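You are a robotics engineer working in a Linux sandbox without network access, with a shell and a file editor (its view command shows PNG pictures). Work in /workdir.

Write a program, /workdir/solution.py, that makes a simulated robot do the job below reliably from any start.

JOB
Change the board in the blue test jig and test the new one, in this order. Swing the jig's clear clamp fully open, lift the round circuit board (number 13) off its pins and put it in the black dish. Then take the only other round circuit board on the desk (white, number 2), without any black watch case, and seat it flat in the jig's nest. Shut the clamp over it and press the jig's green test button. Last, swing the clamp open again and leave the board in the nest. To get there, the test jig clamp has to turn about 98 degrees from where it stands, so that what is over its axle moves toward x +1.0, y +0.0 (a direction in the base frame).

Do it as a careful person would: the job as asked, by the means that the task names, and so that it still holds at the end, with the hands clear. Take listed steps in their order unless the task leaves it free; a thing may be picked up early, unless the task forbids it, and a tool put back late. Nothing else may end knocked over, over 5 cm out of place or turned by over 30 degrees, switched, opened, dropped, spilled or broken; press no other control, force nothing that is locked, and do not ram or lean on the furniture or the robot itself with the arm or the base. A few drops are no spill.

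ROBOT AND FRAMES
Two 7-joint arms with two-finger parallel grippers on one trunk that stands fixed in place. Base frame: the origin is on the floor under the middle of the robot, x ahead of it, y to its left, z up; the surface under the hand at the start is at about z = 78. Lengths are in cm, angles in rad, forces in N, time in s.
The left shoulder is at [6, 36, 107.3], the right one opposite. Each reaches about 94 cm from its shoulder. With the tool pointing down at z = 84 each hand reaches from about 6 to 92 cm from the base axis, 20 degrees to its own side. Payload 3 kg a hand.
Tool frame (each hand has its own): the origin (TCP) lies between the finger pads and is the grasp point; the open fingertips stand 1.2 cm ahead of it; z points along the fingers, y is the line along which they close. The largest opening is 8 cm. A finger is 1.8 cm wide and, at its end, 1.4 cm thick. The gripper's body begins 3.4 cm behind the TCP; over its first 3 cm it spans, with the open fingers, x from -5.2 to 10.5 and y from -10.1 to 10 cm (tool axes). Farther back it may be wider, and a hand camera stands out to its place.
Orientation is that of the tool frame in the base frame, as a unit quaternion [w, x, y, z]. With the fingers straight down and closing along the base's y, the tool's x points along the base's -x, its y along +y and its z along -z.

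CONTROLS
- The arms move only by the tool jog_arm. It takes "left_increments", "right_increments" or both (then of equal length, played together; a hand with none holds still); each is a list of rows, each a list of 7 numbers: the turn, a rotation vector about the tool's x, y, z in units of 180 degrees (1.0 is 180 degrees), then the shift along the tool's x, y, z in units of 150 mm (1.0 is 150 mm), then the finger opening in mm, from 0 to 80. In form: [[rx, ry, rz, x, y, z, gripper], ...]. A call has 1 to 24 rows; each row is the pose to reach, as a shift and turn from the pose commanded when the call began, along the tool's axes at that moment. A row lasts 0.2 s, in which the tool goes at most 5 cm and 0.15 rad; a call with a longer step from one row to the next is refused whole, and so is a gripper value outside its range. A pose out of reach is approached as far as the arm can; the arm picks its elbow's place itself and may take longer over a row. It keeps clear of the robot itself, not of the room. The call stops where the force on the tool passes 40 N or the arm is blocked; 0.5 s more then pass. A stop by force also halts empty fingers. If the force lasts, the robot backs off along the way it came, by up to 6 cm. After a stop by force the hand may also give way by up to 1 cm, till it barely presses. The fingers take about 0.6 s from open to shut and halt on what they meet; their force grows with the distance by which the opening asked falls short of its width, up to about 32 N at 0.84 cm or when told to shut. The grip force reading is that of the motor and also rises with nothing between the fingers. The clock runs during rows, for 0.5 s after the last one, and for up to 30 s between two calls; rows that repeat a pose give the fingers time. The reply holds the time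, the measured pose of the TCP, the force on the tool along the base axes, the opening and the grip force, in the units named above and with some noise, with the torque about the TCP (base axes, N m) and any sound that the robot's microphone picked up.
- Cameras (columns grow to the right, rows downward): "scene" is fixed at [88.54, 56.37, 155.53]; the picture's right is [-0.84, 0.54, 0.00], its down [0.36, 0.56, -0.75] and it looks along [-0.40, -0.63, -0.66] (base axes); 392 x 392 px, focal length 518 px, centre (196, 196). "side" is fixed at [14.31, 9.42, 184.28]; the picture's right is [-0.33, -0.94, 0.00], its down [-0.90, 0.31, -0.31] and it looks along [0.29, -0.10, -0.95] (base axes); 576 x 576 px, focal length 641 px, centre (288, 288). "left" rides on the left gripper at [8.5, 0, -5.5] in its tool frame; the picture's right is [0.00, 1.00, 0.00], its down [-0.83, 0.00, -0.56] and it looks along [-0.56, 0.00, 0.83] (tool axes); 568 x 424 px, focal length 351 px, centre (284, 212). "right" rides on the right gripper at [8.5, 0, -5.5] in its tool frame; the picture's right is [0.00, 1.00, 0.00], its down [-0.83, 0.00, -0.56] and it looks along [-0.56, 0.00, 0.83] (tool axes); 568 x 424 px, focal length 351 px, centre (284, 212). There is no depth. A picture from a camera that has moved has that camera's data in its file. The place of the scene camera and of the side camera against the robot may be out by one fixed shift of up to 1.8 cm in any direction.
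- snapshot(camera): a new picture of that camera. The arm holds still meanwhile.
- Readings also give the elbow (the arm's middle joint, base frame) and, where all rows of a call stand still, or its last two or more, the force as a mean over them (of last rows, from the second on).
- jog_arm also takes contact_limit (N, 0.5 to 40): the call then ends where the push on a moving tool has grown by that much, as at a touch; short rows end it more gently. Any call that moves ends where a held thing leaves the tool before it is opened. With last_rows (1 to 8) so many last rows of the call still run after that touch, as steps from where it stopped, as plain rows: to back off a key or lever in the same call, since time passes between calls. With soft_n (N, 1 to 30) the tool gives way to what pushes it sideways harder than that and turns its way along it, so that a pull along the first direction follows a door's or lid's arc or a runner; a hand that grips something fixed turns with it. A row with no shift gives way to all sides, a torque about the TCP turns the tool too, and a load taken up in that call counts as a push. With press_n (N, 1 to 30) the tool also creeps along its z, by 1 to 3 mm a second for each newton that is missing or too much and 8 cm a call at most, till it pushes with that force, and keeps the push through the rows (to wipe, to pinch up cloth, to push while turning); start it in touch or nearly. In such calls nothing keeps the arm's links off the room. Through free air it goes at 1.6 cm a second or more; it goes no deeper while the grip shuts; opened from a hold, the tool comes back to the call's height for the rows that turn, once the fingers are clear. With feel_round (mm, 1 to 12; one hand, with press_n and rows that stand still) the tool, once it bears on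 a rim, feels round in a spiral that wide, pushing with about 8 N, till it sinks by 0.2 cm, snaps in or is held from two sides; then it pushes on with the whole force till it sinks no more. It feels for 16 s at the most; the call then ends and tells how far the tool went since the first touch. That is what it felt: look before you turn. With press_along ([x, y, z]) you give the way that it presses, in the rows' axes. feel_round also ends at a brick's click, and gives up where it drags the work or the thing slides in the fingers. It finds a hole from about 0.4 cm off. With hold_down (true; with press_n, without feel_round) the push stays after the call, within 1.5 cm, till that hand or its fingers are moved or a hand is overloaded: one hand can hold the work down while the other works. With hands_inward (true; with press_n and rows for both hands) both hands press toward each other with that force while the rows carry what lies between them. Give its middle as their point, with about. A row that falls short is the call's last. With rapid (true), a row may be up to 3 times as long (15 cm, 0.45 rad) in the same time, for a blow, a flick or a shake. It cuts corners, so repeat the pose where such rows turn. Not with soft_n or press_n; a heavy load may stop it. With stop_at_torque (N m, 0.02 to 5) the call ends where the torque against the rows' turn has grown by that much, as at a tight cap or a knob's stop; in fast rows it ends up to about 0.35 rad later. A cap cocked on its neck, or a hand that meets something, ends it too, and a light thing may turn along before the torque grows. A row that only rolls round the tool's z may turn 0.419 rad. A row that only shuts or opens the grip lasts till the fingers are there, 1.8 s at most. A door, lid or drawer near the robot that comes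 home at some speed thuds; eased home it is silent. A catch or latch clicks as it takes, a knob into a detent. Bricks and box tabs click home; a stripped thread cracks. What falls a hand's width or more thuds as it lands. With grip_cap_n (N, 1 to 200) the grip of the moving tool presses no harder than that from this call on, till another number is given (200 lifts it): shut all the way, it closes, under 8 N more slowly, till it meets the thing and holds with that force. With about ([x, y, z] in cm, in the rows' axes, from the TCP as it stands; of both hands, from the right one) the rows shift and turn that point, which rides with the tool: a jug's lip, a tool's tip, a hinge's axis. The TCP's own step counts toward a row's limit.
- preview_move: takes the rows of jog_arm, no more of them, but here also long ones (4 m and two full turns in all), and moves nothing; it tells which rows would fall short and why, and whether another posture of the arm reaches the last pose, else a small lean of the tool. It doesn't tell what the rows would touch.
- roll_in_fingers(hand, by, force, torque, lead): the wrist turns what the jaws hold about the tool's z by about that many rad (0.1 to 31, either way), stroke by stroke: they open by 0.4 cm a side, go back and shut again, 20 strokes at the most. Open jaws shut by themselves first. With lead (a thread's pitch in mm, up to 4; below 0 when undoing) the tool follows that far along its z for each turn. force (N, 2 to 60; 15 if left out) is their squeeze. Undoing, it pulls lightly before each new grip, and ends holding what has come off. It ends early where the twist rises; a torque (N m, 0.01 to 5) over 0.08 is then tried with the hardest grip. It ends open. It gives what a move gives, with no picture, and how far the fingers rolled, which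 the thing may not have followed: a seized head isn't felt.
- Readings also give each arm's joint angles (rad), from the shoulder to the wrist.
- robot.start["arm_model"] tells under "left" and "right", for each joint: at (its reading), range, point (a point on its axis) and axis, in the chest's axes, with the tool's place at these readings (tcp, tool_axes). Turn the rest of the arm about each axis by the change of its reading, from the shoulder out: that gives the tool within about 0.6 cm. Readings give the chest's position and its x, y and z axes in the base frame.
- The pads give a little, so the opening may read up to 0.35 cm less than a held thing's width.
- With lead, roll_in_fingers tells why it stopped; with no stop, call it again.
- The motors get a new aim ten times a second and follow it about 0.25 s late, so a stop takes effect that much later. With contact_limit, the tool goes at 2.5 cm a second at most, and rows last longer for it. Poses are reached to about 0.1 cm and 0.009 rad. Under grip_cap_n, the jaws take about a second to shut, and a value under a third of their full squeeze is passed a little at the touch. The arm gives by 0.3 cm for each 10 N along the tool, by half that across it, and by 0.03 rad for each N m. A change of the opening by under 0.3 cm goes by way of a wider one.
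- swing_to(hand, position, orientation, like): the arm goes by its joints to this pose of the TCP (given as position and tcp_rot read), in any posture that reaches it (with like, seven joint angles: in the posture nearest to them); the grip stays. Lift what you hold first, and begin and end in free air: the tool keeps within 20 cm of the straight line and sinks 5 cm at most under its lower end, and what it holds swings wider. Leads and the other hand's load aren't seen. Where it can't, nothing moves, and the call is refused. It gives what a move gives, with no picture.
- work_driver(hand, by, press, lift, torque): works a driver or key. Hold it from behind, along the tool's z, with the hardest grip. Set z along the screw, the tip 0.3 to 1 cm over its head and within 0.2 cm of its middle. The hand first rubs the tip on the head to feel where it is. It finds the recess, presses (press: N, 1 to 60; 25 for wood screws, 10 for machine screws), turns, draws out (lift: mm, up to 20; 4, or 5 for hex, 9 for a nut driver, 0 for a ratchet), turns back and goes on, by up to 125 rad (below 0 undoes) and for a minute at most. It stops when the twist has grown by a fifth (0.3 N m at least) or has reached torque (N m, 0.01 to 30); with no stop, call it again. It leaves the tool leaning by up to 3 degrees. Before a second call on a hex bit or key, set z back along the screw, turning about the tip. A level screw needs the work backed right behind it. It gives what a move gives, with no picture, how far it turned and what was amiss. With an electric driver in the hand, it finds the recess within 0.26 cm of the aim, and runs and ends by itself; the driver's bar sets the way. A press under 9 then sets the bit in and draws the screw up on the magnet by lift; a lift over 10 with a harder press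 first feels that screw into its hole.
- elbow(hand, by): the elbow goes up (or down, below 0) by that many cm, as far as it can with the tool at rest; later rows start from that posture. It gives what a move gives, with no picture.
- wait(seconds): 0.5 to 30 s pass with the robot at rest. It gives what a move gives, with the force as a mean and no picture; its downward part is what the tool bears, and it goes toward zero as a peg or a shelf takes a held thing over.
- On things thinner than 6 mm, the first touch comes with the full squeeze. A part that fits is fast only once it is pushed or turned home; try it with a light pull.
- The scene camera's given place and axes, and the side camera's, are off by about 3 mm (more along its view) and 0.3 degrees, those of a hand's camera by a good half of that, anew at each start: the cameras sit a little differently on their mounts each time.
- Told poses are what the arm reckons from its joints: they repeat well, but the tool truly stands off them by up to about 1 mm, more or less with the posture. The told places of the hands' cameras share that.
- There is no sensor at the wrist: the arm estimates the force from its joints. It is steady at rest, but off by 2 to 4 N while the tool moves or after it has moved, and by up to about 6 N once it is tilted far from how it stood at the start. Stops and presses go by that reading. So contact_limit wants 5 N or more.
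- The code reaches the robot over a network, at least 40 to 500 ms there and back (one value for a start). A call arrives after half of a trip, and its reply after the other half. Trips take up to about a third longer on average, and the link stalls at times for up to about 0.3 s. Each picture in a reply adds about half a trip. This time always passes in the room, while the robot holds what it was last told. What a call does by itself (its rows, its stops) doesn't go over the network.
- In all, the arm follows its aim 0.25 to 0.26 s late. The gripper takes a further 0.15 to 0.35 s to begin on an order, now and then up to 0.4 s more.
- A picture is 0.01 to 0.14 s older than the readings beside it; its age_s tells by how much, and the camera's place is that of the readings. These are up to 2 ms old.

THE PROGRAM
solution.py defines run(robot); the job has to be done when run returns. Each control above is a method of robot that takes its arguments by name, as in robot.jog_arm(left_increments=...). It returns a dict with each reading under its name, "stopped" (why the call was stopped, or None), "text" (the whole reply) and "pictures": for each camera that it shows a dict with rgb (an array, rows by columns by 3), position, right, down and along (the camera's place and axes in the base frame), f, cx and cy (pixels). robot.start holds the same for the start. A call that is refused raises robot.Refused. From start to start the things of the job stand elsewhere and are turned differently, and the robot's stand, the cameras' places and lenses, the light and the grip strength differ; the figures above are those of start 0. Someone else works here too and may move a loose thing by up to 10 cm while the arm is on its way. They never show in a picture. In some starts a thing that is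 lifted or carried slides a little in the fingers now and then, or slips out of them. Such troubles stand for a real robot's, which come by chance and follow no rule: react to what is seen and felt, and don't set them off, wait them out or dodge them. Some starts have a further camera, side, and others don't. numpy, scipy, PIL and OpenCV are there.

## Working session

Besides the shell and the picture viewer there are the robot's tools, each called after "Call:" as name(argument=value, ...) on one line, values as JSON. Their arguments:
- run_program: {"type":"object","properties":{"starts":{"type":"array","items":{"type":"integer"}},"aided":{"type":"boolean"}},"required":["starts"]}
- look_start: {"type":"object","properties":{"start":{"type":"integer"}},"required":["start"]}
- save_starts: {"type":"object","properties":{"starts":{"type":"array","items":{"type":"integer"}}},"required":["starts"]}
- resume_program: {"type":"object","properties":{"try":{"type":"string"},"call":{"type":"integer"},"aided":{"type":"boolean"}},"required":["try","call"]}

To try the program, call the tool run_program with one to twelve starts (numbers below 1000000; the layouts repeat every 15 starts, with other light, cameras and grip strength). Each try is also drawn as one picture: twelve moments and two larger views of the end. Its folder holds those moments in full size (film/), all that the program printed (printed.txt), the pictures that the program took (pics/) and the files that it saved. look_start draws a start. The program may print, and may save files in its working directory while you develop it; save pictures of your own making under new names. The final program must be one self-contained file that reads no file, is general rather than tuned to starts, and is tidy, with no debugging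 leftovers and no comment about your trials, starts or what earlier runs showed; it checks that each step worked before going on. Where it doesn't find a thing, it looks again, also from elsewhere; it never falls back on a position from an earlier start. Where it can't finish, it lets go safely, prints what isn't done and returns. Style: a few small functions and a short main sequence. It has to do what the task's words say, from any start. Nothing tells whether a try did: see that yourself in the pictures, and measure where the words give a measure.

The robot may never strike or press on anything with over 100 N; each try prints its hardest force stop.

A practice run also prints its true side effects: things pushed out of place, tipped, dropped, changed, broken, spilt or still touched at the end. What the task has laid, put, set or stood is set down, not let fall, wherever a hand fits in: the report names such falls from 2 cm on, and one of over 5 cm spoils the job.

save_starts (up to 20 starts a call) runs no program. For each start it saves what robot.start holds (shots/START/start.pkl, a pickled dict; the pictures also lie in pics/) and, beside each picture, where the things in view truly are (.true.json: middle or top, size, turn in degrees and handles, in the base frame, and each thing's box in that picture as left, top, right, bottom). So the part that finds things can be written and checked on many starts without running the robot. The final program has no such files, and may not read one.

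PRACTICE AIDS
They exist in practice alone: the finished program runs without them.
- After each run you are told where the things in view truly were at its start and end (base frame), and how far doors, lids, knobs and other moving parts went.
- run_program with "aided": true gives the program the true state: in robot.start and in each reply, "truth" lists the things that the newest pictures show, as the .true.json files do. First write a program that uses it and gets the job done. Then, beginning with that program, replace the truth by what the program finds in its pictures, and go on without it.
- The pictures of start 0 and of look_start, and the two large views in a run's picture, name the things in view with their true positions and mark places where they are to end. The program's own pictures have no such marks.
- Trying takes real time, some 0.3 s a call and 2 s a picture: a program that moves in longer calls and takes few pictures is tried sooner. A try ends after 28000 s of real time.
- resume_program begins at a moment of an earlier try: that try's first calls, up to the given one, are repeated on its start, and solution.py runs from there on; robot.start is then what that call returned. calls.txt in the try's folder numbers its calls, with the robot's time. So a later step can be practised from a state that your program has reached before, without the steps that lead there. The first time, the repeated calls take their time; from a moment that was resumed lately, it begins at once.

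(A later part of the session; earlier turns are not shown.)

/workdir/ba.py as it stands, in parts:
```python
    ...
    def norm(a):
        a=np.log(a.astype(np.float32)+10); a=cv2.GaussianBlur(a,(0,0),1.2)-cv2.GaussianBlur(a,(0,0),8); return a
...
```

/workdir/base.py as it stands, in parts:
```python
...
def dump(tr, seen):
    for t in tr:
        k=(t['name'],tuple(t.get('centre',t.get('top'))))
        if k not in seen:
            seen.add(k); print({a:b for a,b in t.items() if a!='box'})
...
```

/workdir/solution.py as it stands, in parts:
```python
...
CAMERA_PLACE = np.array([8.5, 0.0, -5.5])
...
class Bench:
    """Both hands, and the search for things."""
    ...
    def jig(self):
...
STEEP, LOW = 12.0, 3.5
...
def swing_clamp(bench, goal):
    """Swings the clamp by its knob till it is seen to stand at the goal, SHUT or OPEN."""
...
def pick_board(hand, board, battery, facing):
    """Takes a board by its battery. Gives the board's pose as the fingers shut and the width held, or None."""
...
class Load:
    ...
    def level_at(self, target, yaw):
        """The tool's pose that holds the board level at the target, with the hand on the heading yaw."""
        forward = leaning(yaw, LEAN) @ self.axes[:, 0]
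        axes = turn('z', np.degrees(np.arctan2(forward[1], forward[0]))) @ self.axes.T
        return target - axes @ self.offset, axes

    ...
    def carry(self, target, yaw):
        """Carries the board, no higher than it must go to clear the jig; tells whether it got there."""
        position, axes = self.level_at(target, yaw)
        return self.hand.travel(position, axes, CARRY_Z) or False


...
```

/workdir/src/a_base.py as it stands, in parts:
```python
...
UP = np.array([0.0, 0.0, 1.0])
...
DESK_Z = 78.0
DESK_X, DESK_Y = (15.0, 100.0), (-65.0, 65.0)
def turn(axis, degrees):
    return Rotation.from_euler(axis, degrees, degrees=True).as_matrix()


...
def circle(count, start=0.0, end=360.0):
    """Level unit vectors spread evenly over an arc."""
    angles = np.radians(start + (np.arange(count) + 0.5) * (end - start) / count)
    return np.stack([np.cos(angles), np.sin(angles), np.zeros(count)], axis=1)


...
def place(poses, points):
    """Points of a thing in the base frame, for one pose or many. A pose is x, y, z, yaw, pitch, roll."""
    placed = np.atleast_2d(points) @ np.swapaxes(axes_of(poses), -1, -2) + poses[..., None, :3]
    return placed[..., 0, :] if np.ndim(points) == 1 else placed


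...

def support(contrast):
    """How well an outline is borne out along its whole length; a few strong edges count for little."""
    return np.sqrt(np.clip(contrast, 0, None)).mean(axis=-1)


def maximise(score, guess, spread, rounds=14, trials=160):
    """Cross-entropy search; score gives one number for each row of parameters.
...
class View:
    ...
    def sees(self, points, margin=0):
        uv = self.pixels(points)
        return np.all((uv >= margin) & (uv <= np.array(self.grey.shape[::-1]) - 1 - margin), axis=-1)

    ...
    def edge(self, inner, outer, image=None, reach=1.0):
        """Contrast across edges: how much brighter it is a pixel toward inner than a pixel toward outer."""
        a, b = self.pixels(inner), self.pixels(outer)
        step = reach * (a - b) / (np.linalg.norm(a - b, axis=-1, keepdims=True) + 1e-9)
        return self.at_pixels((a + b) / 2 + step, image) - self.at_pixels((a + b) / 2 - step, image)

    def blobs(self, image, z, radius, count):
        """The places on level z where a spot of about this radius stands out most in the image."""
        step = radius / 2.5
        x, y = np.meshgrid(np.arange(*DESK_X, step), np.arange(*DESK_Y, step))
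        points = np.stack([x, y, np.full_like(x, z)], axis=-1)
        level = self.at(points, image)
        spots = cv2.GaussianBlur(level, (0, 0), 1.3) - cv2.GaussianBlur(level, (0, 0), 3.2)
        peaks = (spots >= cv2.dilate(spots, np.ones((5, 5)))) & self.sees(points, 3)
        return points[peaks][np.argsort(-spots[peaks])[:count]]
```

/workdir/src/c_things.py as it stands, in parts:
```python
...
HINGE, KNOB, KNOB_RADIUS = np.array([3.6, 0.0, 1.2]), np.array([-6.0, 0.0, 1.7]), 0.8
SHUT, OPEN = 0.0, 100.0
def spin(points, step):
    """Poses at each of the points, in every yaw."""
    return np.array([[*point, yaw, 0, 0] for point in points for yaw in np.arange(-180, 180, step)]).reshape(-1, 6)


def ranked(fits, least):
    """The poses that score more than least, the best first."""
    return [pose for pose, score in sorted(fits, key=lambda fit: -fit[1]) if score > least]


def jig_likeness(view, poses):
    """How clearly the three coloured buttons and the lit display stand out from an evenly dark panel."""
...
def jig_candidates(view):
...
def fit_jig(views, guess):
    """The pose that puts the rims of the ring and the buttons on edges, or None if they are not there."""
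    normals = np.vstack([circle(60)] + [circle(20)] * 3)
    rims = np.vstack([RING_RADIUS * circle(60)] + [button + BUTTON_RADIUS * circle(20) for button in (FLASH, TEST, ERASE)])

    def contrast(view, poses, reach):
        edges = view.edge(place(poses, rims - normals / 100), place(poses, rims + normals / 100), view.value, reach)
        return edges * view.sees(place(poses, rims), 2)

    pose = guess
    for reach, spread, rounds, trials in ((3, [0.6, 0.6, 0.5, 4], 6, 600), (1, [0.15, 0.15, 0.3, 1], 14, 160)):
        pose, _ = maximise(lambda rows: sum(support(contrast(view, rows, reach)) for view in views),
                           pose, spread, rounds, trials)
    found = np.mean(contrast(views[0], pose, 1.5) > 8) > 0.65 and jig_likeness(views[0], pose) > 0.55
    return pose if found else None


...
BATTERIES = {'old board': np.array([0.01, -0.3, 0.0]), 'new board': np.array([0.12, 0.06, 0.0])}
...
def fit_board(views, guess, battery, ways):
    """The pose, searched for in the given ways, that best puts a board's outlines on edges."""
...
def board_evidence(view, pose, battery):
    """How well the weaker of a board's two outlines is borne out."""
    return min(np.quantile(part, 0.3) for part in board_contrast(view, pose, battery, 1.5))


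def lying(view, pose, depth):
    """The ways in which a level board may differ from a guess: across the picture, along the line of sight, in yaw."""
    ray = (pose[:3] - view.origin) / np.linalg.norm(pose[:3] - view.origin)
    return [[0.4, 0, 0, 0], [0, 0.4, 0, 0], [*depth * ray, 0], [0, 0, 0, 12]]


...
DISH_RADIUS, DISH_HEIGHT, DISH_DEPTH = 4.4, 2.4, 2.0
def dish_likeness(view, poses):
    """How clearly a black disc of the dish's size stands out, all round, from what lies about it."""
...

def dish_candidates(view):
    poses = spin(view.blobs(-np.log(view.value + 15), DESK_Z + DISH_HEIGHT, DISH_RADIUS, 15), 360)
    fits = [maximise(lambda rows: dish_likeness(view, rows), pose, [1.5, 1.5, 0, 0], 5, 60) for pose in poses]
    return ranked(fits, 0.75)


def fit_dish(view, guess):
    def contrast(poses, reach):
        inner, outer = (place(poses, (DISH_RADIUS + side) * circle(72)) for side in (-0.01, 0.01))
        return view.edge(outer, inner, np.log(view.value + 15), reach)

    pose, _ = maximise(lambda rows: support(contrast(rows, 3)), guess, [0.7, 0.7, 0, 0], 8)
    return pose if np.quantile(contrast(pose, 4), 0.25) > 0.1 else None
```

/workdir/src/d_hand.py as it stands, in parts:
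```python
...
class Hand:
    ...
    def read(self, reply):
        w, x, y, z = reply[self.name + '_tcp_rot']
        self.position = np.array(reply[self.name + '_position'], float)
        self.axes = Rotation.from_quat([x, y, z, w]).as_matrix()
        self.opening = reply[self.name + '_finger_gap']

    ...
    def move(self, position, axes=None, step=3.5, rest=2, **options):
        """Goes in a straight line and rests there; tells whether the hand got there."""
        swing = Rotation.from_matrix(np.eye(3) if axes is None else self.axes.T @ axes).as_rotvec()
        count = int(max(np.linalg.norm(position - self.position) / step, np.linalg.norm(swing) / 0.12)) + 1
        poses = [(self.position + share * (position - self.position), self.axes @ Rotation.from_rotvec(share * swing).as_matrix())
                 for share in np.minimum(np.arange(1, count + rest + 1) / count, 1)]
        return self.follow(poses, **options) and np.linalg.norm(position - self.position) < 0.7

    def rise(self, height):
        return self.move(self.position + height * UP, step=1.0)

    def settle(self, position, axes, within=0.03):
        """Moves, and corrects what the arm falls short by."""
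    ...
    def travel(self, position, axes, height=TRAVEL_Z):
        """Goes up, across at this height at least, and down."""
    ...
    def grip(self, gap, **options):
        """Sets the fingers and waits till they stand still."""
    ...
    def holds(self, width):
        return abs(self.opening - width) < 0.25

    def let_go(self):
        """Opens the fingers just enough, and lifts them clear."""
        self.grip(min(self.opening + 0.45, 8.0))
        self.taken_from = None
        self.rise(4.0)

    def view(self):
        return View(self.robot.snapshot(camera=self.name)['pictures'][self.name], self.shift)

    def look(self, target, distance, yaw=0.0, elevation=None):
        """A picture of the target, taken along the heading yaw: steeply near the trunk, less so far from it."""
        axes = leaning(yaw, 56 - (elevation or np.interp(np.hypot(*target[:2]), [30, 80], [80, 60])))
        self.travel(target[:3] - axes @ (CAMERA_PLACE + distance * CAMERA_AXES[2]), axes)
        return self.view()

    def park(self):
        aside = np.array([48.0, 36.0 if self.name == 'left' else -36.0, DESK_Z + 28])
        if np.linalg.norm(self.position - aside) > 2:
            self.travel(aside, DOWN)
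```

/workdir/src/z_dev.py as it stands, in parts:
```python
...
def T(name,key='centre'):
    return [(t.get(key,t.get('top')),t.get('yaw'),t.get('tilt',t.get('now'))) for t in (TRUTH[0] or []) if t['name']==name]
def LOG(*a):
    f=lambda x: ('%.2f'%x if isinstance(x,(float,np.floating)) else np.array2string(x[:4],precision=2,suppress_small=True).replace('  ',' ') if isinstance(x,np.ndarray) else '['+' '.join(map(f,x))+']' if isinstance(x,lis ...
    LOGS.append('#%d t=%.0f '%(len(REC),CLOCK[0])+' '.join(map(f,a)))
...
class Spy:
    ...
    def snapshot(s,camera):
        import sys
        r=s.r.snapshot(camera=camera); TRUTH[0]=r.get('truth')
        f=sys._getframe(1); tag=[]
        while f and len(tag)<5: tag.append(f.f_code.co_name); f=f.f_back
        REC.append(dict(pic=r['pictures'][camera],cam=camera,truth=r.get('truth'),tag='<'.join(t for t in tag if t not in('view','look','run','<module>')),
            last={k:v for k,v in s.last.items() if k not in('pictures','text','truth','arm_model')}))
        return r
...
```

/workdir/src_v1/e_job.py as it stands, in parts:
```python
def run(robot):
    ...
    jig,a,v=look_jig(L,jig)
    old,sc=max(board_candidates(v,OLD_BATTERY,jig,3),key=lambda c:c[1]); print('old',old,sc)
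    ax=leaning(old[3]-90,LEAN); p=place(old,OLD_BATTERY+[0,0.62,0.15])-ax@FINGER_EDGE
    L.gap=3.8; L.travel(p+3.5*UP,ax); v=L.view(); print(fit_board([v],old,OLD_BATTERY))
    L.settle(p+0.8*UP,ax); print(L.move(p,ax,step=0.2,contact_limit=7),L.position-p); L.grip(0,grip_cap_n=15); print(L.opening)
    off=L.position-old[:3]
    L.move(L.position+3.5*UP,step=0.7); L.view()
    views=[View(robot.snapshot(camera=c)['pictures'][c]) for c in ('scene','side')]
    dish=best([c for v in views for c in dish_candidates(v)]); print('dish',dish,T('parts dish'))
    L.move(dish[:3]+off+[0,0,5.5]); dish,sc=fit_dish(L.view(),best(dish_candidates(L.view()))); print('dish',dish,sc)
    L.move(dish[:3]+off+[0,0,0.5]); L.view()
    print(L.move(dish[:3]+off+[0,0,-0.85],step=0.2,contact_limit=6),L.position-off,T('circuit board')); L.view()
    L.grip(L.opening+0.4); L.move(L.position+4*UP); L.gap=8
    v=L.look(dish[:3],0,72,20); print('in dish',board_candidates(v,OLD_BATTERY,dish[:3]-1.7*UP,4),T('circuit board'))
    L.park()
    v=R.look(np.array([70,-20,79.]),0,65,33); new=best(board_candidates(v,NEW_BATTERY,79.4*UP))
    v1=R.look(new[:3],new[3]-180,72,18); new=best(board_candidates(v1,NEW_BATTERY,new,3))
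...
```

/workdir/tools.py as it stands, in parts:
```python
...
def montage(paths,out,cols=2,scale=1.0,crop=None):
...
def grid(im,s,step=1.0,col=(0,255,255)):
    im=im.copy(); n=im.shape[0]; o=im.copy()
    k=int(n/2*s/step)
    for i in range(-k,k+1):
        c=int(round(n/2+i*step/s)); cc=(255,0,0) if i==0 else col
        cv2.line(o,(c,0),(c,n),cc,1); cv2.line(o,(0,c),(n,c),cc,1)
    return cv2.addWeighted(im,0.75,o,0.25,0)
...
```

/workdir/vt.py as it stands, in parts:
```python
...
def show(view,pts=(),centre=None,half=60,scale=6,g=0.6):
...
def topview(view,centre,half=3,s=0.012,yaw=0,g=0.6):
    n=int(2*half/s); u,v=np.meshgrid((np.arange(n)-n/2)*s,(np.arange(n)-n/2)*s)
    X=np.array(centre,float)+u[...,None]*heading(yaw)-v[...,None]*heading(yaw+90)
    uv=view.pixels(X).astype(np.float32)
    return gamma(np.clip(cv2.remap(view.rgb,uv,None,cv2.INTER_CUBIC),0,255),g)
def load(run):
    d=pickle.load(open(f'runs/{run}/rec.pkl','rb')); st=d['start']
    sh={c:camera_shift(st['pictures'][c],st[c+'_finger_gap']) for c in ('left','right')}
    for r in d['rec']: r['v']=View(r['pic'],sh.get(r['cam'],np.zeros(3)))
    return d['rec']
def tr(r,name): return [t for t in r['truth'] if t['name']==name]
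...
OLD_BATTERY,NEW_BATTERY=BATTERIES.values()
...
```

View /workdir/pics/m.png

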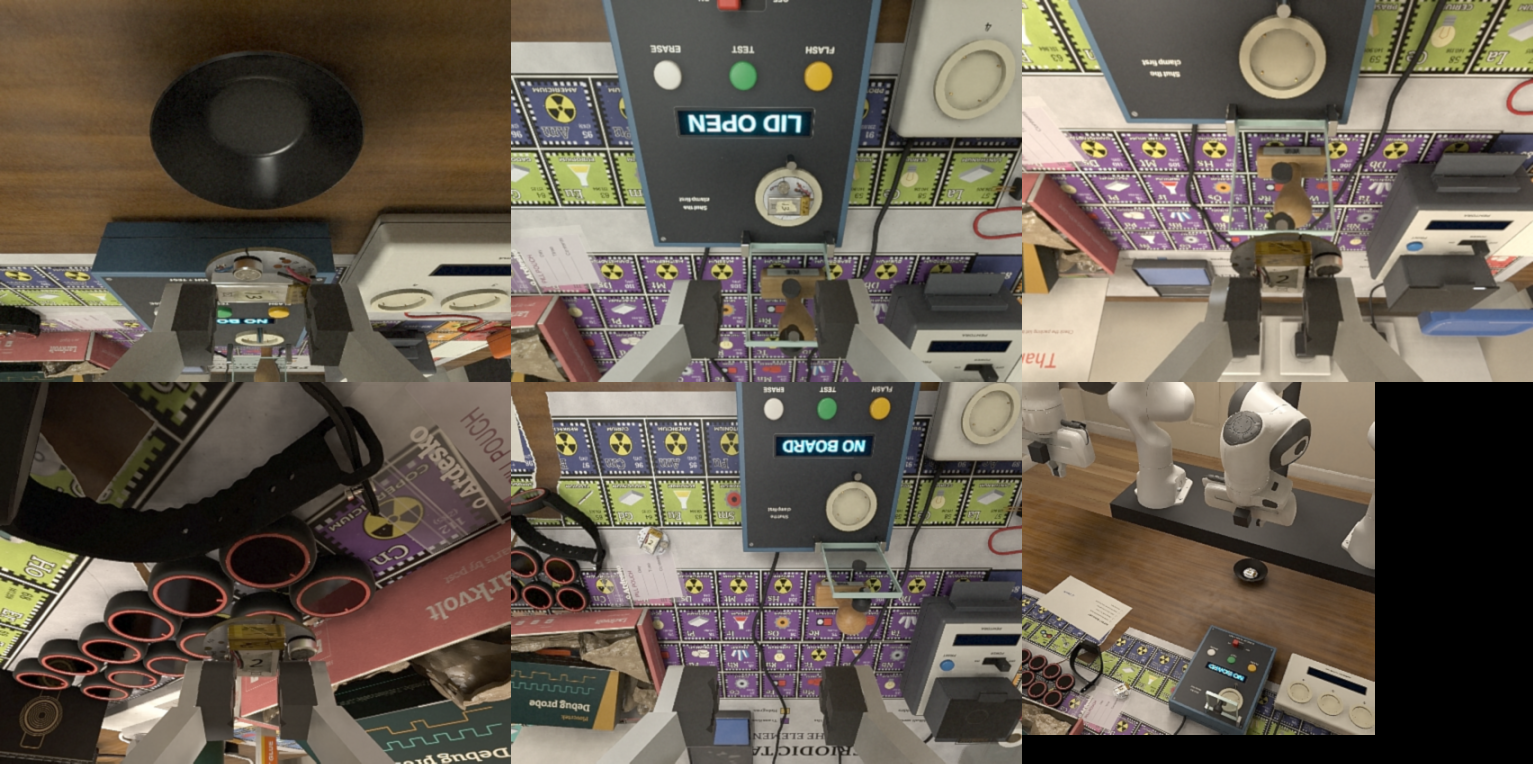

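```bash
cd /workdir && cat > t13.py <<'EOF'
from vt import *
A=load('015_start1'); B=load('015_start4'); C=load('015_start9'); D=load('013_start0')
ims=[]
def tv(r,g,bat):
    v=r['v']; g=np.array(g,float); p=fit_board([v],g,bat,lying(v,g,0.6)); print(p,board_evidence(v,p,bat))
    return grid(topview(v,p[:3],2.2,0.011,p[3],0.8),0.011,0.5)
ims=[tv(D[12],[74.6,-20.7,79.4,133,0,0],NEW_BATTERY),tv(A[19],[74.7,-10.7,79.4,133,0,0],NEW_BATTERY),tv(B[12],[74.6,-15.6,79.4,133,0,0],NEW_BATTERY),
 tv(A[7],[66.75,21.5,82.45,89,0,0],OLD_BATTERY),tv(D[10],[30.3,-4.6,78.7,90,0,0],OLD_BATTERY)]
v=C[16]['v']; ims.append(topview(v,[76.8,-4.4,78.3],2.2,0.011,150,0.8))
montage(ims,'pics/m.png',3)
EOF
python3 t13.py
```

```text
[ 74.61 -20.74  79.5  134.27   0.     0.  ] 0.44110063
[ 74.65 -10.62  79.58 131.91   0.     0.  ] 0.46179068
[ 74.36 -15.61  79.84 133.23   0.     0.  ] 0.42363796
[66.74 21.53 82.48 88.21  0.    0.  ] 0.3325186
[30.   -4.44 79.36 89.55  0.    0.  ] 0.5465113
```

View /workdir/pics/m.png

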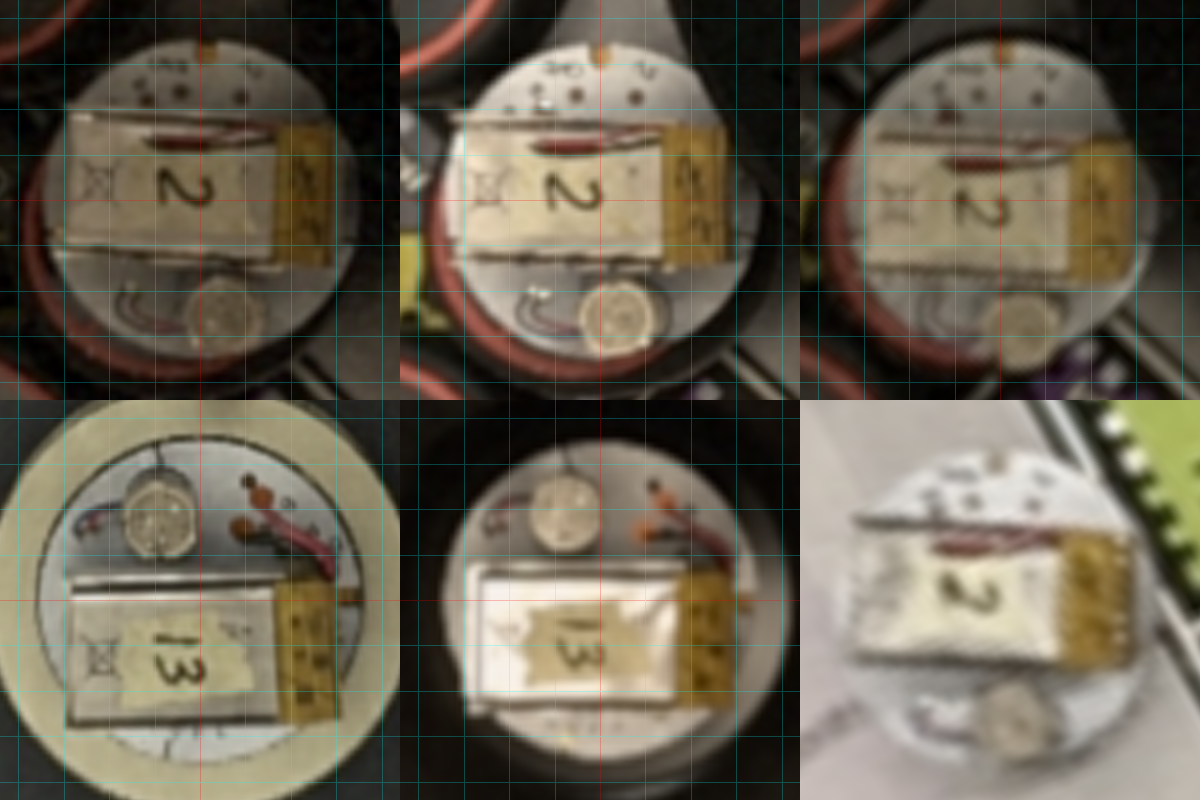

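```bash
cd /workdir && cat > t14.py <<'EOF'
from vt import *
A=load('015_start1'); B=load('015_start4'); C=load('015_start9'); D=load('013_start0')
ims=[]
for r in (B[2],B[3],A[2],C[2],C[15],D[1]):
    v=r['v']; j=fit_jig([v],jig_candidates(v)[0])
    on=lambda P,t=100: place(j,HINGE+np.array(P)@turn('y',t).T)
    ims.append(show(v,[on([[x,y,z] for x in(-6.9,-3) for y in(-2.8,2.8) for z in(-.2,.2)]),on([KNOB]),on([[-6.9,2.8,0],[-6.9,-2.8,0],KNOB],50)],on([-3,0,0]),half=85,scale=3,g=0.8))
montage(ims,'pics/m.png',3)
for R in (A,B,C):
  for i,r in enumerate(R[:17]):
    t=tr(r,'parts dish')
    if not t or r['cam']!='left': continue
    v=r['v']; g=np.r_[t[0]['centre'][:2],80.4,0,0,0]
    if not v.sees(g[:3],40): continue
    p,sc=maximise(lambda rows: dish_likeness(v,rows),g,[1,1,0,0],5,60)
    def contrast(poses, reach):
        inner, outer = (place(poses, (DISH_RADIUS + side) * circle(72)) for side in (-0.01, 0.01))
        return v.edge(outer, inner, np.log(v.value + 15), reach)
    q,_=maximise(lambda rows: support(contrast(rows, 3)), g, [0.7, 0.7, 0, 0], 8)
    print(i,r['tag'],'%.2f'%sc,q[:2]-g[:2],np.quantile(contrast(q,4),[0.1,0.25,0.5]))
EOF
python3 t14.py
```

```text
5 examine<find<dish 1.01 [-0.05  0.03] [0.7  0.77 0.9 ]
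9 lay_in_dish<move_old_board 1.00 [-0.04 -0.01] [0.24 0.6  0.84]
10 examine<find<dish 1.01 [-0.1   0.02] [0.73 0.76 0.94]
11 lay_in_dish<move_old_board 1.00 [-0.03 -0.  ] [0.22 0.61 0.87]
12 examine<find<dish 1.01 [-0.11  0.03] [0.74 0.81 0.96]
13 lay_in_dish<move_old_board 0.99 [-0.02  0.01] [0.25 0.65 0.87]
14 examine<find<dish 1.01 [-0.04  0.07] [0.74 0.78 0.94]
15 lay_in_dish<move_old_board 1.00 [-0.04 -0.02] [0.25 0.57 0.89]
16 examine<find<board 1.01 [-0.08  0.05] [0.59 0.68 0.83]
9 lay_in_dish<move_old_board 1.01 [ 0.02 -0.02] [0.39 0.81 0.93]
4 examine<find<dish 1.01 [0.06 0.07] [0.78 0.95 1.1 ]
8 lay_in_dish<move_old_board 1.01 [-0.02  0.07] [0.36 0.59 0.87]
9 examine<find<board 1.01 [0.11 0.11] [0.7  0.82 0.94]
```

View /workdir/pics/m.png

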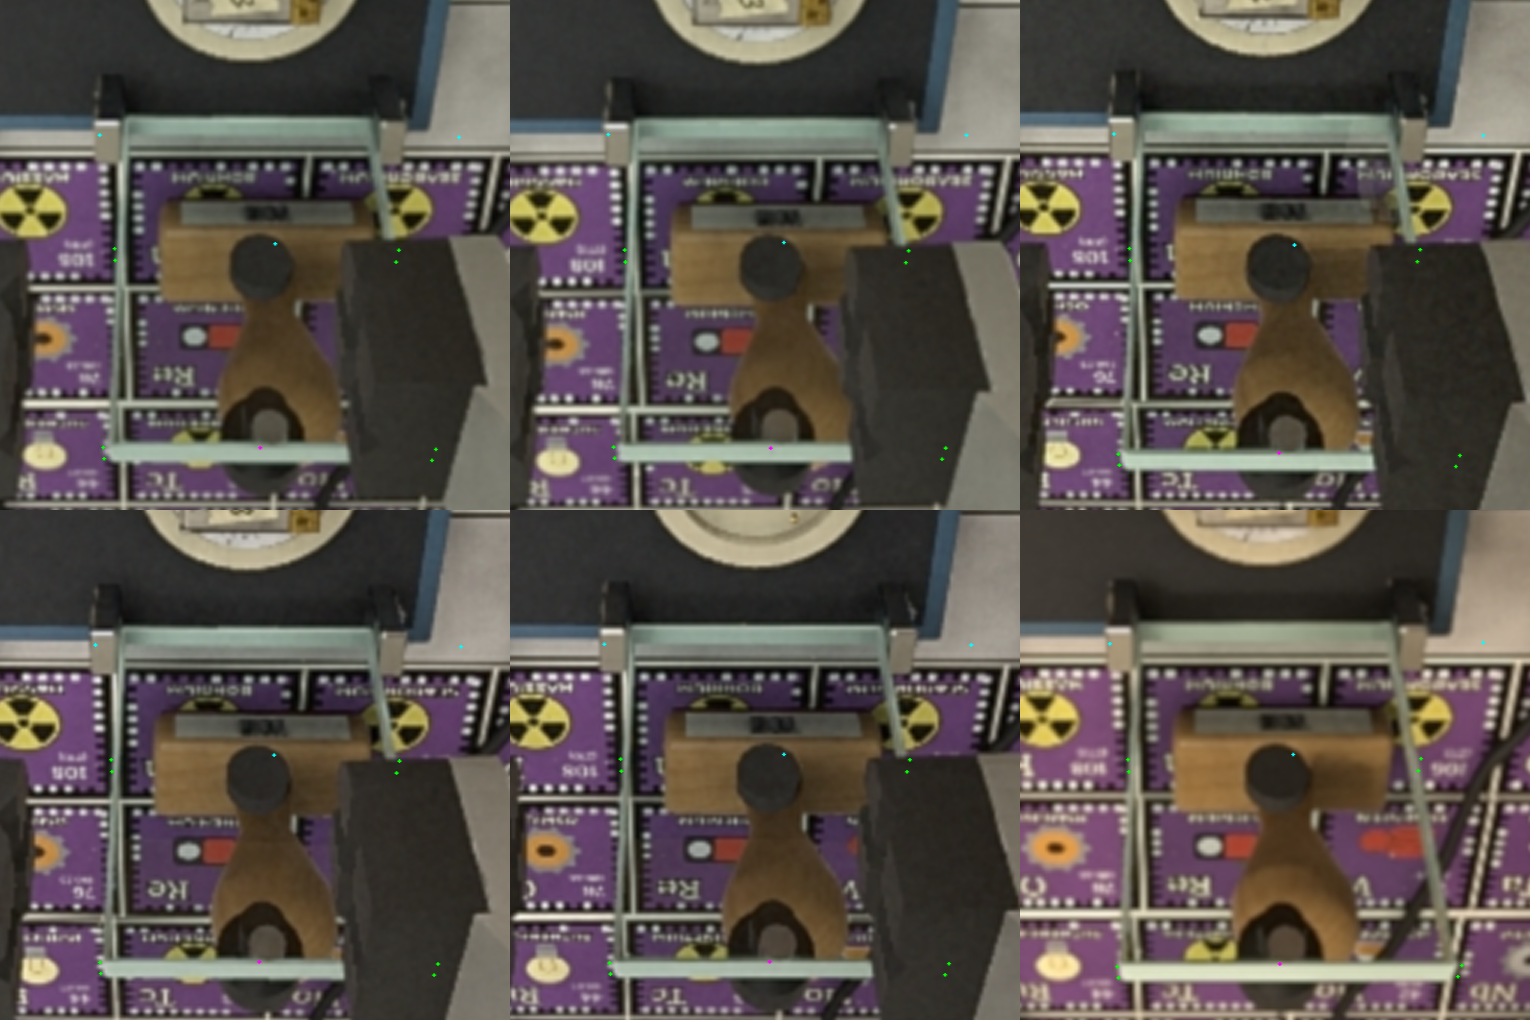

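```bash
cd /workdir && python3 - <<'EOF'
p='/workdir/src/c_things.py'; s=open(p).read()
s=s.replace("""    found = np.mean(contrast(views[0], pose, 1.5) > 8) > 0.65 and jig_likeness(views[0], pose) > 0.55
    return pose if found else None""","""    return pose if np.mean(contrast(views[0], pose, 1.5)[:60] > 8) > 0.7 else None""")
old=s[s.index('def dish_candidates'):s.index('def fit_dish')]
new='''def dish_candidates(view):
    points = desk_grid(DESK_Z + DISH_HEIGHT, 0.8)
    scores = dish_likeness(view, spin(points.reshape(-1, 3), 360)).reshape(points.shape[:2]) * view.sees(points, 15)
    return ranked(zip(spin(points[peaks(scores)], 360), scores[peaks(scores)]), 0.75)


'''
s=s.replace(old,new)
s=s.replace("[0.7, 0.7, 0, 0], 8)","[0.8, 0.8], 8)").replace("0.25) > 0.1 else None","0.25) > 0.2 else None")
open(p,'w').write(s)
p='/workdir/src/a_base.py'; s=open(p).read()
s=s.replace('''        step = radius / 2.5
        x, y = np.meshgrid(np.arange(*DESK_X, step), np.arange(*DESK_Y, step))
        points = np.stack([x, y, np.full_like(x, z)], axis=-1)
''','''        points = desk_grid(z, radius / 2.5)
''').replace('''        peaks = (spots >= cv2.dilate(spots, np.ones((5, 5)))) & self.sees(points, 3)
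        return points[peaks][np.argsort(-spots[peaks])[:count]]''','''        found = peaks(spots) & self.sees(points, 3)
        return points[found][np.argsort(-spots[found])[:count]]''')
s=s.replace('''def support(''','''def desk_grid(z, step):
    x, y = np.meshgrid(np.arange(*DESK_X, step), np.arange(*DESK_Y, step))
    return np.stack([x, y, np.full_like(x, z)], axis=-1)


def peaks(scores):
    return scores >= cv2.dilate(scores, np.ones((5, 5)))


def support(''')
open(p,'w').write(s)
p='/workdir/src/d_hand.py'; s=open(p).read()
s=s.replace('''        self.travel(target[:3] - axes @ (CAMERA_PLACE''','''        if self.taken_from is None:
            self.gap = 8.0
        self.travel(target[:3] - axes @ (CAMERA_PLACE''')
open(p,'w').write(s)
EOF
mkdir -p exp; cat > exp/collect.py <<'EOF'

def run(robot):
    b=Bench(robot); L,R=b.hands
    swing_clamp(b,OPEN); jig=b.seen['jig']
    board,H,v=b.board('new board')
    load=pick_board(H,board,BATTERIES['new board'],0); H.rise(LOW); H.view()
    dy=jig[1]-11.5; dx=jig[0]-66.7
    spots=[(70.5,-6,78.35,-20),(66,-5,78.35,10),(61,-3,78.35,-40),(55,-28,78.3,0),(45,-15,78.3,25),(79,-1,78.35,-10),(75.5,-2,78.35,0),(66,5,82.2,0)]
    for x,y,z,yaw in spots:
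        t=np.array([x+dx,y+dy,z])
        if not load.carry(t+LOW*UP,yaw): break
        H.view()
        H.settle(*load.level_at(t+0.8*UP,yaw)); H.move(*load.level_at(t+0.02*UP,yaw),step=0.2,contact_limit=7)
        pose=load.pose(); P,A=H.position,H.axes
        LOG('put',pose,T('circuit board'))
        H.let_go(); H.view(); H.move(P+STEEP*UP,A); H.view()
        H.look(pose,22); H.look(pose+[6,-7,0,0,0,0],32); H.park()
        for c in b.cameras: robot.snapshot(camera=c)
        H.gap=2.3; H.travel(P+3*UP,A); H.settle(P+0.8*UP,A); H.move(P,A,step=0.2); H.grip(0,grip_cap_n=15); H.taken_from=P,A
        LOG('regrip',H.opening)
        if not H.holds(1.44): break
        H.rise(LOW)
EOF
cat > e.sh <<'EOF'
#!/bin/bash
cd /workdir; cat src/[a-y]_*.py exp/$1.py src/z_dev.py > solution.py; python3 -m py_compile solution.py && wc -l solution.py
EOF
chmod +x e.sh; ./e.sh collect
```

```text
832 solution.py
```

Call:
run_program(starts=[0,5], aided=true)

```text
start 0: the program ran to its end; ended at 164 s after 88 calls; force stops 0; side effects: none; picture: runs/016_start0/film.png
truly, at the start (base frame, cm): test jig clamp middle [66.7, 11.5, 83.7], turned to 0.0 degrees (shut 0.0, open 100.0); circuit board middle [66.7, 11.5, 82.5], turned -90.0 degrees; parts dish middle [30.3, -4.6, 79.2], turned 9.0 degrees; circuit board middle [74.6, -20.7, 79.5], turned -90.0 degrees; test jig nest top [66.7, 11.5, 82.0], turned -90.0 degrees; test jig test button middle [58.4, 8.5, 82.1], slid to -0.0 (shut 0.0, open 0.2); charger power switch middle [53.7, 39.9, 81.7], slid to 0.0 (shut 0.0, open 1.2); charger middle [56.5, 31.5, 79.7], turned -90.0 degrees; wristwatch middle [67.1, -20.2, 80.2], turned -90.0 degrees; test jig flash button middle [58.4, 12.9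, 82.1], slid to -0.0 (shut 0.0, open 0.2); first part of the stud strap middle [68.2, -16.7, 79.6], turned to -0.3 degrees (shut -40.0, open 40.0); first part of the holed strap middle [69.4, -22.8, 79.6], turned to 0.3 degrees (shut -40.0, open 40.0); twin-tip probe middle [68.0, 34.9, 78.6], turned -90.0 degrees; second part of the stud strap middle [70.2, -15.5, 79.1], turned to -0.1 degrees (shut -40.0, open 40.0); second part of the holed strap middle [71.4, -21.8, 79.2], turned to 0.4 degrees (shut -40.0, open 40.0); third part of the holed strap middle [72.6, -19.7, 79.0], turned to 0.1 degrees (shut -40.0, open 40.0)
truly, at the end (base frame, cm): test jig clamp middle [71.1, 11.5, 87.1], turned to 100.0 degrees (shut 0.0, open 100.0); circuit board middle [66.7, 11.5, 82.5], turned -90.0 degrees; parts dish middle [30.3, -4.6, 79.2], turned 9.0 degrees; circuit board middle [61.0, -6.2, 78.4], turned -29.0 degrees; test jig nest top [66.7, 11.5, 82.0], turned -90.0 degrees; test jig test button middle [58.4, 8.5, 82.1], slid to -0.0 (shut 0.0, open 0.2); second part of the stud strap middle [70.2, -15.5, 79.1], turned to -0.1 degrees (shut -40.0, open 40.0); first part of the stud strap middle [68.2, -16.7, 79.6], turned to -0.3 degrees (shut -40.0, open 40.0); pill pouch middle [76.5, -11.8, 78.0], its own corners [[72.1, -7.1, 78.0], [73.0, -17.1, 78.0], [81.0, -16.4, 78.0], [80.1, -6.4, 78.0]], 100% lying open; third part of the stud strap middle [72.5, -15.5, 78.9], turned to 0.1 degrees (shut -40.0, open 40.0); test jig erase button middle [58.4, 4.1, 82.1], slid to -0.0 (shut 0.0, open 0.2); last part of the holed strap middle [73.1, -17.0, 79.0], turned to 0.0 degrees (shut -40.0, open 40.0); last part of the stud strap middle [74.7, -16.1, 78.9], turned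 to 0.0 degrees (shut -40.0, open 40.0); test jig middle [61.5, 8.5, 80.9], turned -90.0 degrees; wristwatch middle [67.1, -20.2, 80.2], turned -90.0 degrees; third part of the holed strap middle [72.6, -19.6, 79.0], turned to 0.1 degrees (shut -40.0, open 40.0)
truly, parts that move: test jig clamp turns from 0 (shut) to 100 (open) degrees: 0 at the start, 0 to 100 on the way, 100 at the end; test jig test button slides from 0 (shut) to 2 (open) mm: -0 at the start, -0 to -0 on the way, -0 at the end; charger power switch slides from 0 (shut) to 12 (open) mm: 0 at the start, 0 to 0 on the way, 0 at the end; test jig flash button slides from 0 (shut) to 2 (open) mm: -0 at the start, -0 to -0 on the way, -0 at the end; first part of the stud strap turns from -40 (shut) to 40 (open) degrees: -0.3 at the start, -0.3 to -0.3 on the way, -0.3 at the end; first part of the holed strap turns from -40 (shut) to 40 (open) degrees: 0.3 at the start, 0.3 to 0.4 on the way, 0.4 at the end; second part of the stud strap turns from -40 (shut) to 40 (open) degrees: -0.1 at the start, -0.1 to -0.1 on the way, -0.1 at the end; second part of the holed strap turns from -40 (shut) to 40 (open) degrees: 0.4 at the start, 0.4 to 0.5 on the way, 0.5 at the end

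start 5: the program ran to its end; ended at 196 s after 123 calls; force stops 0; side effects: jig is still touched; picture: runs/016_start5/film.png
truly, at the start (base frame, cm): test jig clamp middle [66.7, 16.5, 83.7], turned to 0.0 degrees (shut 0.0, open 100.0); circuit board middle [66.7, 16.5, 82.5], turned -90.0 degrees; parts dish middle [32.1, -3.7, 79.2], turned 106.0 degrees; circuit board middle [74.6, -15.7, 79.5], turned -90.0 degrees; test jig nest top [66.7, 16.5, 82.0], turned -90.0 degrees; test jig test button middle [58.4, 13.5, 82.1], slid to -0.0 (shut 0.0, open 0.2); test jig erase button middle [58.4, 9.1, 82.1], slid to -0.0 (shut 0.0, open 0.2); test jig power switch middle [54.5, 12.9, 82.7], slid to 1.2 (shut 0.0, open 1.2); charger middle [56.5, 36.5, 79.7], turned -90.0 degrees; charger power switch middle [53.7, 44.9, 81.7], slid to 0.0 (shut 0.0, open 1.2); wristwatch middle [67.1, -15.2, 80.2], turned -90.0 degrees; test jig flash button middle [58.4, 17.9, 82.1], slid to -0.0 (shut 0.0, open 0.2); first part of the stud strap middle [68.2, -11.7, 79.6], turned to -0.3 degrees (shut -40.0, open 40.0); build list middle [56.0, -25.7, 78.0], its own corners [[51.8, -14.5, 78.0], [48.9, -35.3, 78.0], [60.3, -36.9, 78.0], [63.2, -16.1, 78.0]], 100% lying open; second part of the stud strap middle [70.2, -10.5, 79.1], turned to -0.1 degrees (shut -40.0, open 40.0); first part of the holed strap middle [69.4, -17.8, 79.6], turned to 0.3 degrees (shut -40.0, open 40.0)
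truly, at the end (base frame, cm): test jig clamp middle [71.2, 16.4, 87.1], turned to 100.0 degrees (shut 0.0, open 100.0); circuit board middle [66.8, 16.5, 82.5], turned -91.0 degrees; parts dish middle [32.1, -3.7, 79.2], turned 106.0 degrees; circuit board middle [61.2, 2.1, 78.4], turned -81.0 degrees; test jig nest top [66.8, 16.5, 82.0], turned -91.0 degrees; test jig test button middle [58.5, 13.6, 82.1], slid to -0.0 (shut 0.0, open 0.2); test jig erase button middle [58.4, 9.2, 82.1], slid to -0.0 (shut 0.0, open 0.2); test jig middle [61.6, 13.5, 80.9], turned -91.0 degrees; test jig power switch middle [54.6, 13.0, 82.7], slid to 1.2 (shut 0.0, open 1.2); first part of the stud strap middle [68.2, -11.7, 79.6], turned to -0.3 degrees (shut -40.0, open 40.0); second part of the stud strap middle [70.2, -10.5, 79.1], turned to -0.1 degrees (shut -40.0, open 40.0); third part of the stud strap middle [72.5, -10.5, 78.9], turned to 0.1 degrees (shut -40.0, open 40.0); test jig flash button middle [58.5, 18.0, 82.1], slid to -0.0 (shut 0.0, open 0.2); pill pouch middle [76.5, -6.8, 78.0], its own corners [[72.1, -2.1, 78.0], [73.0, -12.1, 78.0], [81.0, -11.4, 78.0], [80.1, -1.4, 78.0]], 100% lying open; wristwatch middle [67.1, -15.2, 80.2], turned -90.0 degrees; last part of the holed strap middle [73.1, -12.1, 79.0], turned to -0.0 degrees (shut -40.0, open 40.0)
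truly, parts that move: test jig clamp turns from 0 (shut) to 100 (open) degrees: 0 at the start, 0 to 100 on the way, 100 at the end; test jig test button slides from 0 (shut) to 2 (open) mm: -0 at the start, -0 to -0 on the way, -0 at the end; test jig erase button slides from 0 (shut) to 2 (open) mm: -0 at the start, -0 to -0 on the way, -0 at the end; test jig power switch slides from 0 (shut) to 12 (open) mm: 12 at the start, 12 to 12 on the way, 12 at the end; charger power switch slides from 0 (shut) to 12 (open) mm: 0 at the start, 0 to 0 on the way, 0 at the end; test jig flash button slides from 0 (shut) to 2 (open) mm: -0 at the start, -0 to -0 on the way, -0 at the end; first part of the stud strap turns from -40 (shut) to 40 (open) degrees: -0.3 at the start, -0.3 to -0.3 on the way, -0.3 at the end; second part of the stud strap turns from -40 (shut) to 40 (open) degrees: -0.1 at the start, -0.1 to -0.1 on the way, -0.1 at the end
```

```bash
cd /workdir && for s in 0 5; do echo == $s; cut -c1-260 runs/016_start$s/log.txt; done
```

```text
== 0
#2 t=8 clamp [66.7 11.66 82.45 0.14] 0.00 READY
#3 t=34 clamp [66.72 11.7 82.47 0.24] 100.00 LID OPEN
#6 t=53 pick 12.00 [ 74.56 -20.73 79.57 133.01] 1.31 0.38
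#7 t=56 pick 3.50 [ 74.64 -20.78 79.35 135.02] 1.09 0.17
#7 t=64 grip 1.38 [ 0.03 -0.01 0.04]
#9 t=82 put [ 70.6  -5.75 78.41 159.62] [([66.7, 11.5, 82.5], -90.0, 0) ([70.6, -5.7, 78.5], -61.0, 0)]
#15 t=115 regrip 1.38
#16 t=128 put [ 66.   -4.79  78.43 -169.85] [([66.7, 11.5, 82.5], -90.0, 0) ([66.0, -4.7, 78.4], -30.0, 0)]
#22 t=163 regrip 0.00
== 5
#2 t=8 clamp [66.65 16.47 82.36 0.08] 0.00 READY
#3 t=31 clamp [66.77 16.45 82.36 -0.48] 100.00 LID OPEN
#7 t=50 pick 12.00 [ 74.53 -15.44 79.76 132.29] 1.46 0.40
#8 t=52 pick 3.50 [ 74.62 -15.5  79.53 132.42] 1.36 0.21
#8 t=63 grip 1.38 [-0.  0.04 0.08]
#10 t=75 put [ 70.59 -1.05 78.47 160.21] [([66.8, 16.5, 82.5], -91.0, 0) ([70.7, -1.1, 78.4], -60.0, 0)]
#16 t=108 regrip 1.38
#17 t=116 put [ 66.09  -0.07  78.46 -169.87] [([66.8, 16.5, 82.5], -91.0, 0) ([66.1, 0.0, 78.4], -30.0, 0)]
#23 t=148 regrip 1.38
#24 t=163   STOP stopped in row 5 (right hand): the force on the tool changed by as much as was asked; the 
#24 t=163 put [ 61.04  1.93 78.69 139.7 ] [([66.8, 16.5, 82.5], -91.0, 0) ([61.1, 2.0, 78.7], -81.0, 1)]
#30 t=196 regrip 0.00
```

```bash
cd /workdir && cat > t15.py <<'EOF'
from vt import *
A=load('016_start0')
for i,r in enumerate(A[15:]): print(i+15,r['cam'],r['last']['clock'],r['last']['right_position'],[ (t['centre'],t.get('yaw')) for t in tr(r,'circuit board')][1:])
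EOF
python3 t15.py; tail -12 runs/016_start0/calls.txt | cut -c1-150
```

```text
15 right 119.3 [66.71, -4.71, 83.47] [([66.0, -4.7, 81.9], -30.0)]
16 right 133.3 [66.73, -4.68, 84.01] [([66.0, -4.7, 78.4], -30.0)]
17 right 135.8 [66.67, -4.68, 92.02] [([66.0, -4.7, 78.4], -30.0)]
18 right 138.8 [64.29, -4.74, 91.65] [([66.0, -4.7, 78.4], -30.0)]
19 right 141.5 [65.12, -11.84, 100.28] [([66.0, -4.7, 78.4], -30.0)]
20 side 145.2 [48.03, -35.99, 106.06] [([66.0, -4.7, 78.4], -30.0)]
21 scene 145.2 [48.03, -35.99, 106.06] [([66.0, -4.7, 78.4], -30.0)]
77 141.9 s snapshot
78 145.2 s jog_arm
79 145.6 s snapshot
80 146.3 s snapshot
81 150.0 s jog_arm
82 152.2 s jog_arm
83 153.9 s jog_arm
84 155.4 s jog_arm
85 156.9 s jog_arm
86 158.3 s jog_arm
87 160.7 s jog_arm
88 163.4 s jog_arm
```

```bash
cd /workdir && cat > ds.py <<'EOF'
from vt import *
def dataset(runs):
    """(view, name, true pose, tag) for each board lying still and in view"""
    out=[]
    for run in runs:
        for i,r in enumerate(load(run)):
            B=tr(r,'circuit board') if r['truth'] else []
            if len(B)!=2: continue
            for t,name,off in zip(B,('old board','new board'),(180,220)):
                p=np.r_[t['centre'],t['yaw']+off,0,0]-[0,0,0.1,0,0,0]
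                held=any(np.linalg.norm(np.array(r['last'][h+'_position'])-p[:3])<2.5 and r['last'][h+'_grasp_force']>5 for h in('left','right'))
                if r['v'].sees(p[:3],25): out.append(dict(v=r['v'],name=name,p=p,run=run,i=i,cam=r['cam'],tag=r['tag'],held=held,tilt=t.get('tilt'),d=np.linalg.norm(p[:3]-r['v'].origin),last=r['last']))
    return out
EOF
cat > t16.py <<'EOF'
from ds import *
D=[d for d in dataset(['016_start0','016_start5']) if d['name']=='new board' and d['p'][2]<78.6 and not d['held'] and d['d']<150]
ims=[]
for d in D:
    im=topview(d['v'],d['p'][:3],2.6,0.026,d['p'][3],0.8); cv2.putText(im,'%s %d %s %.0f'%(d['run'][-1],d['i'],d['cam'],d['d']),(2,12),0,0.45,(255,0,0),1); ims.append(im)
montage(ims,'pics/m.png',7)
EOF
python3 t16.py
```

```text
(no output)
```

View /workdir/pics/m.png

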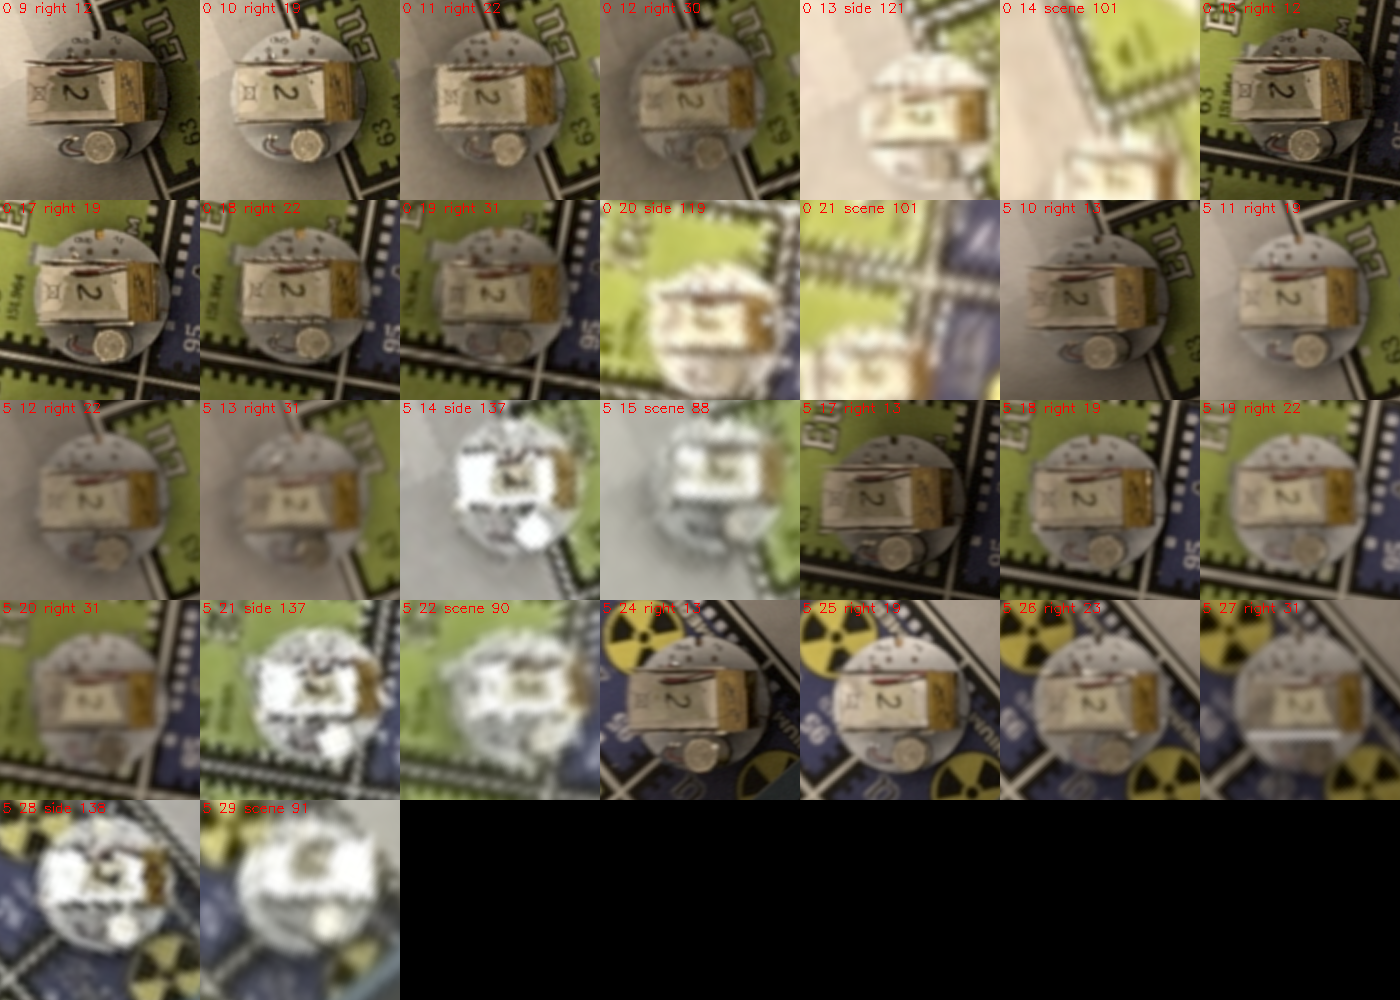

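```bash
cd /workdir && cat > t17.py <<'EOF'
from ds import *
D=dataset(['015_start1','015_start4','015_start9','016_start0','016_start5','013_start0'])
pickle.dump(D,open('ds1.pkl','wb'))
ims=[]
for name in BATTERIES:
    acc=[];acc0=[]
    for d in D:
        if d['name']!=name or d['held'] or d['d']>23 or d['cam'] not in('left','right'): continue
        v=d['v']; el=np.degrees(np.arcsin((v.origin[2]-d['p'][2])/d['d']))
        if el<50: continue
        b=BATTERIES[name]; p=fit_board([v],d['p'],b,lying(v,d['p'],0.02)); e=board_evidence(v,p,b)
        if e<0.2: continue
        im=topview(v,p[:3]+0.43*UP,1.9,0.005,p[3],1).astype(np.float32); im/=np.median(im[300:460,200:500],axis=(0,1)); acc.append(im)
    print(name,len(acc))
    m=np.median(acc,0); ims.append(grid(np.clip(m*170,0,255).astype(np.uint8),0.005,0.25))
montage(ims,'pics/m.png',2)
EOF
python3 t17.py
```

```text
old board 19
new board 15
```

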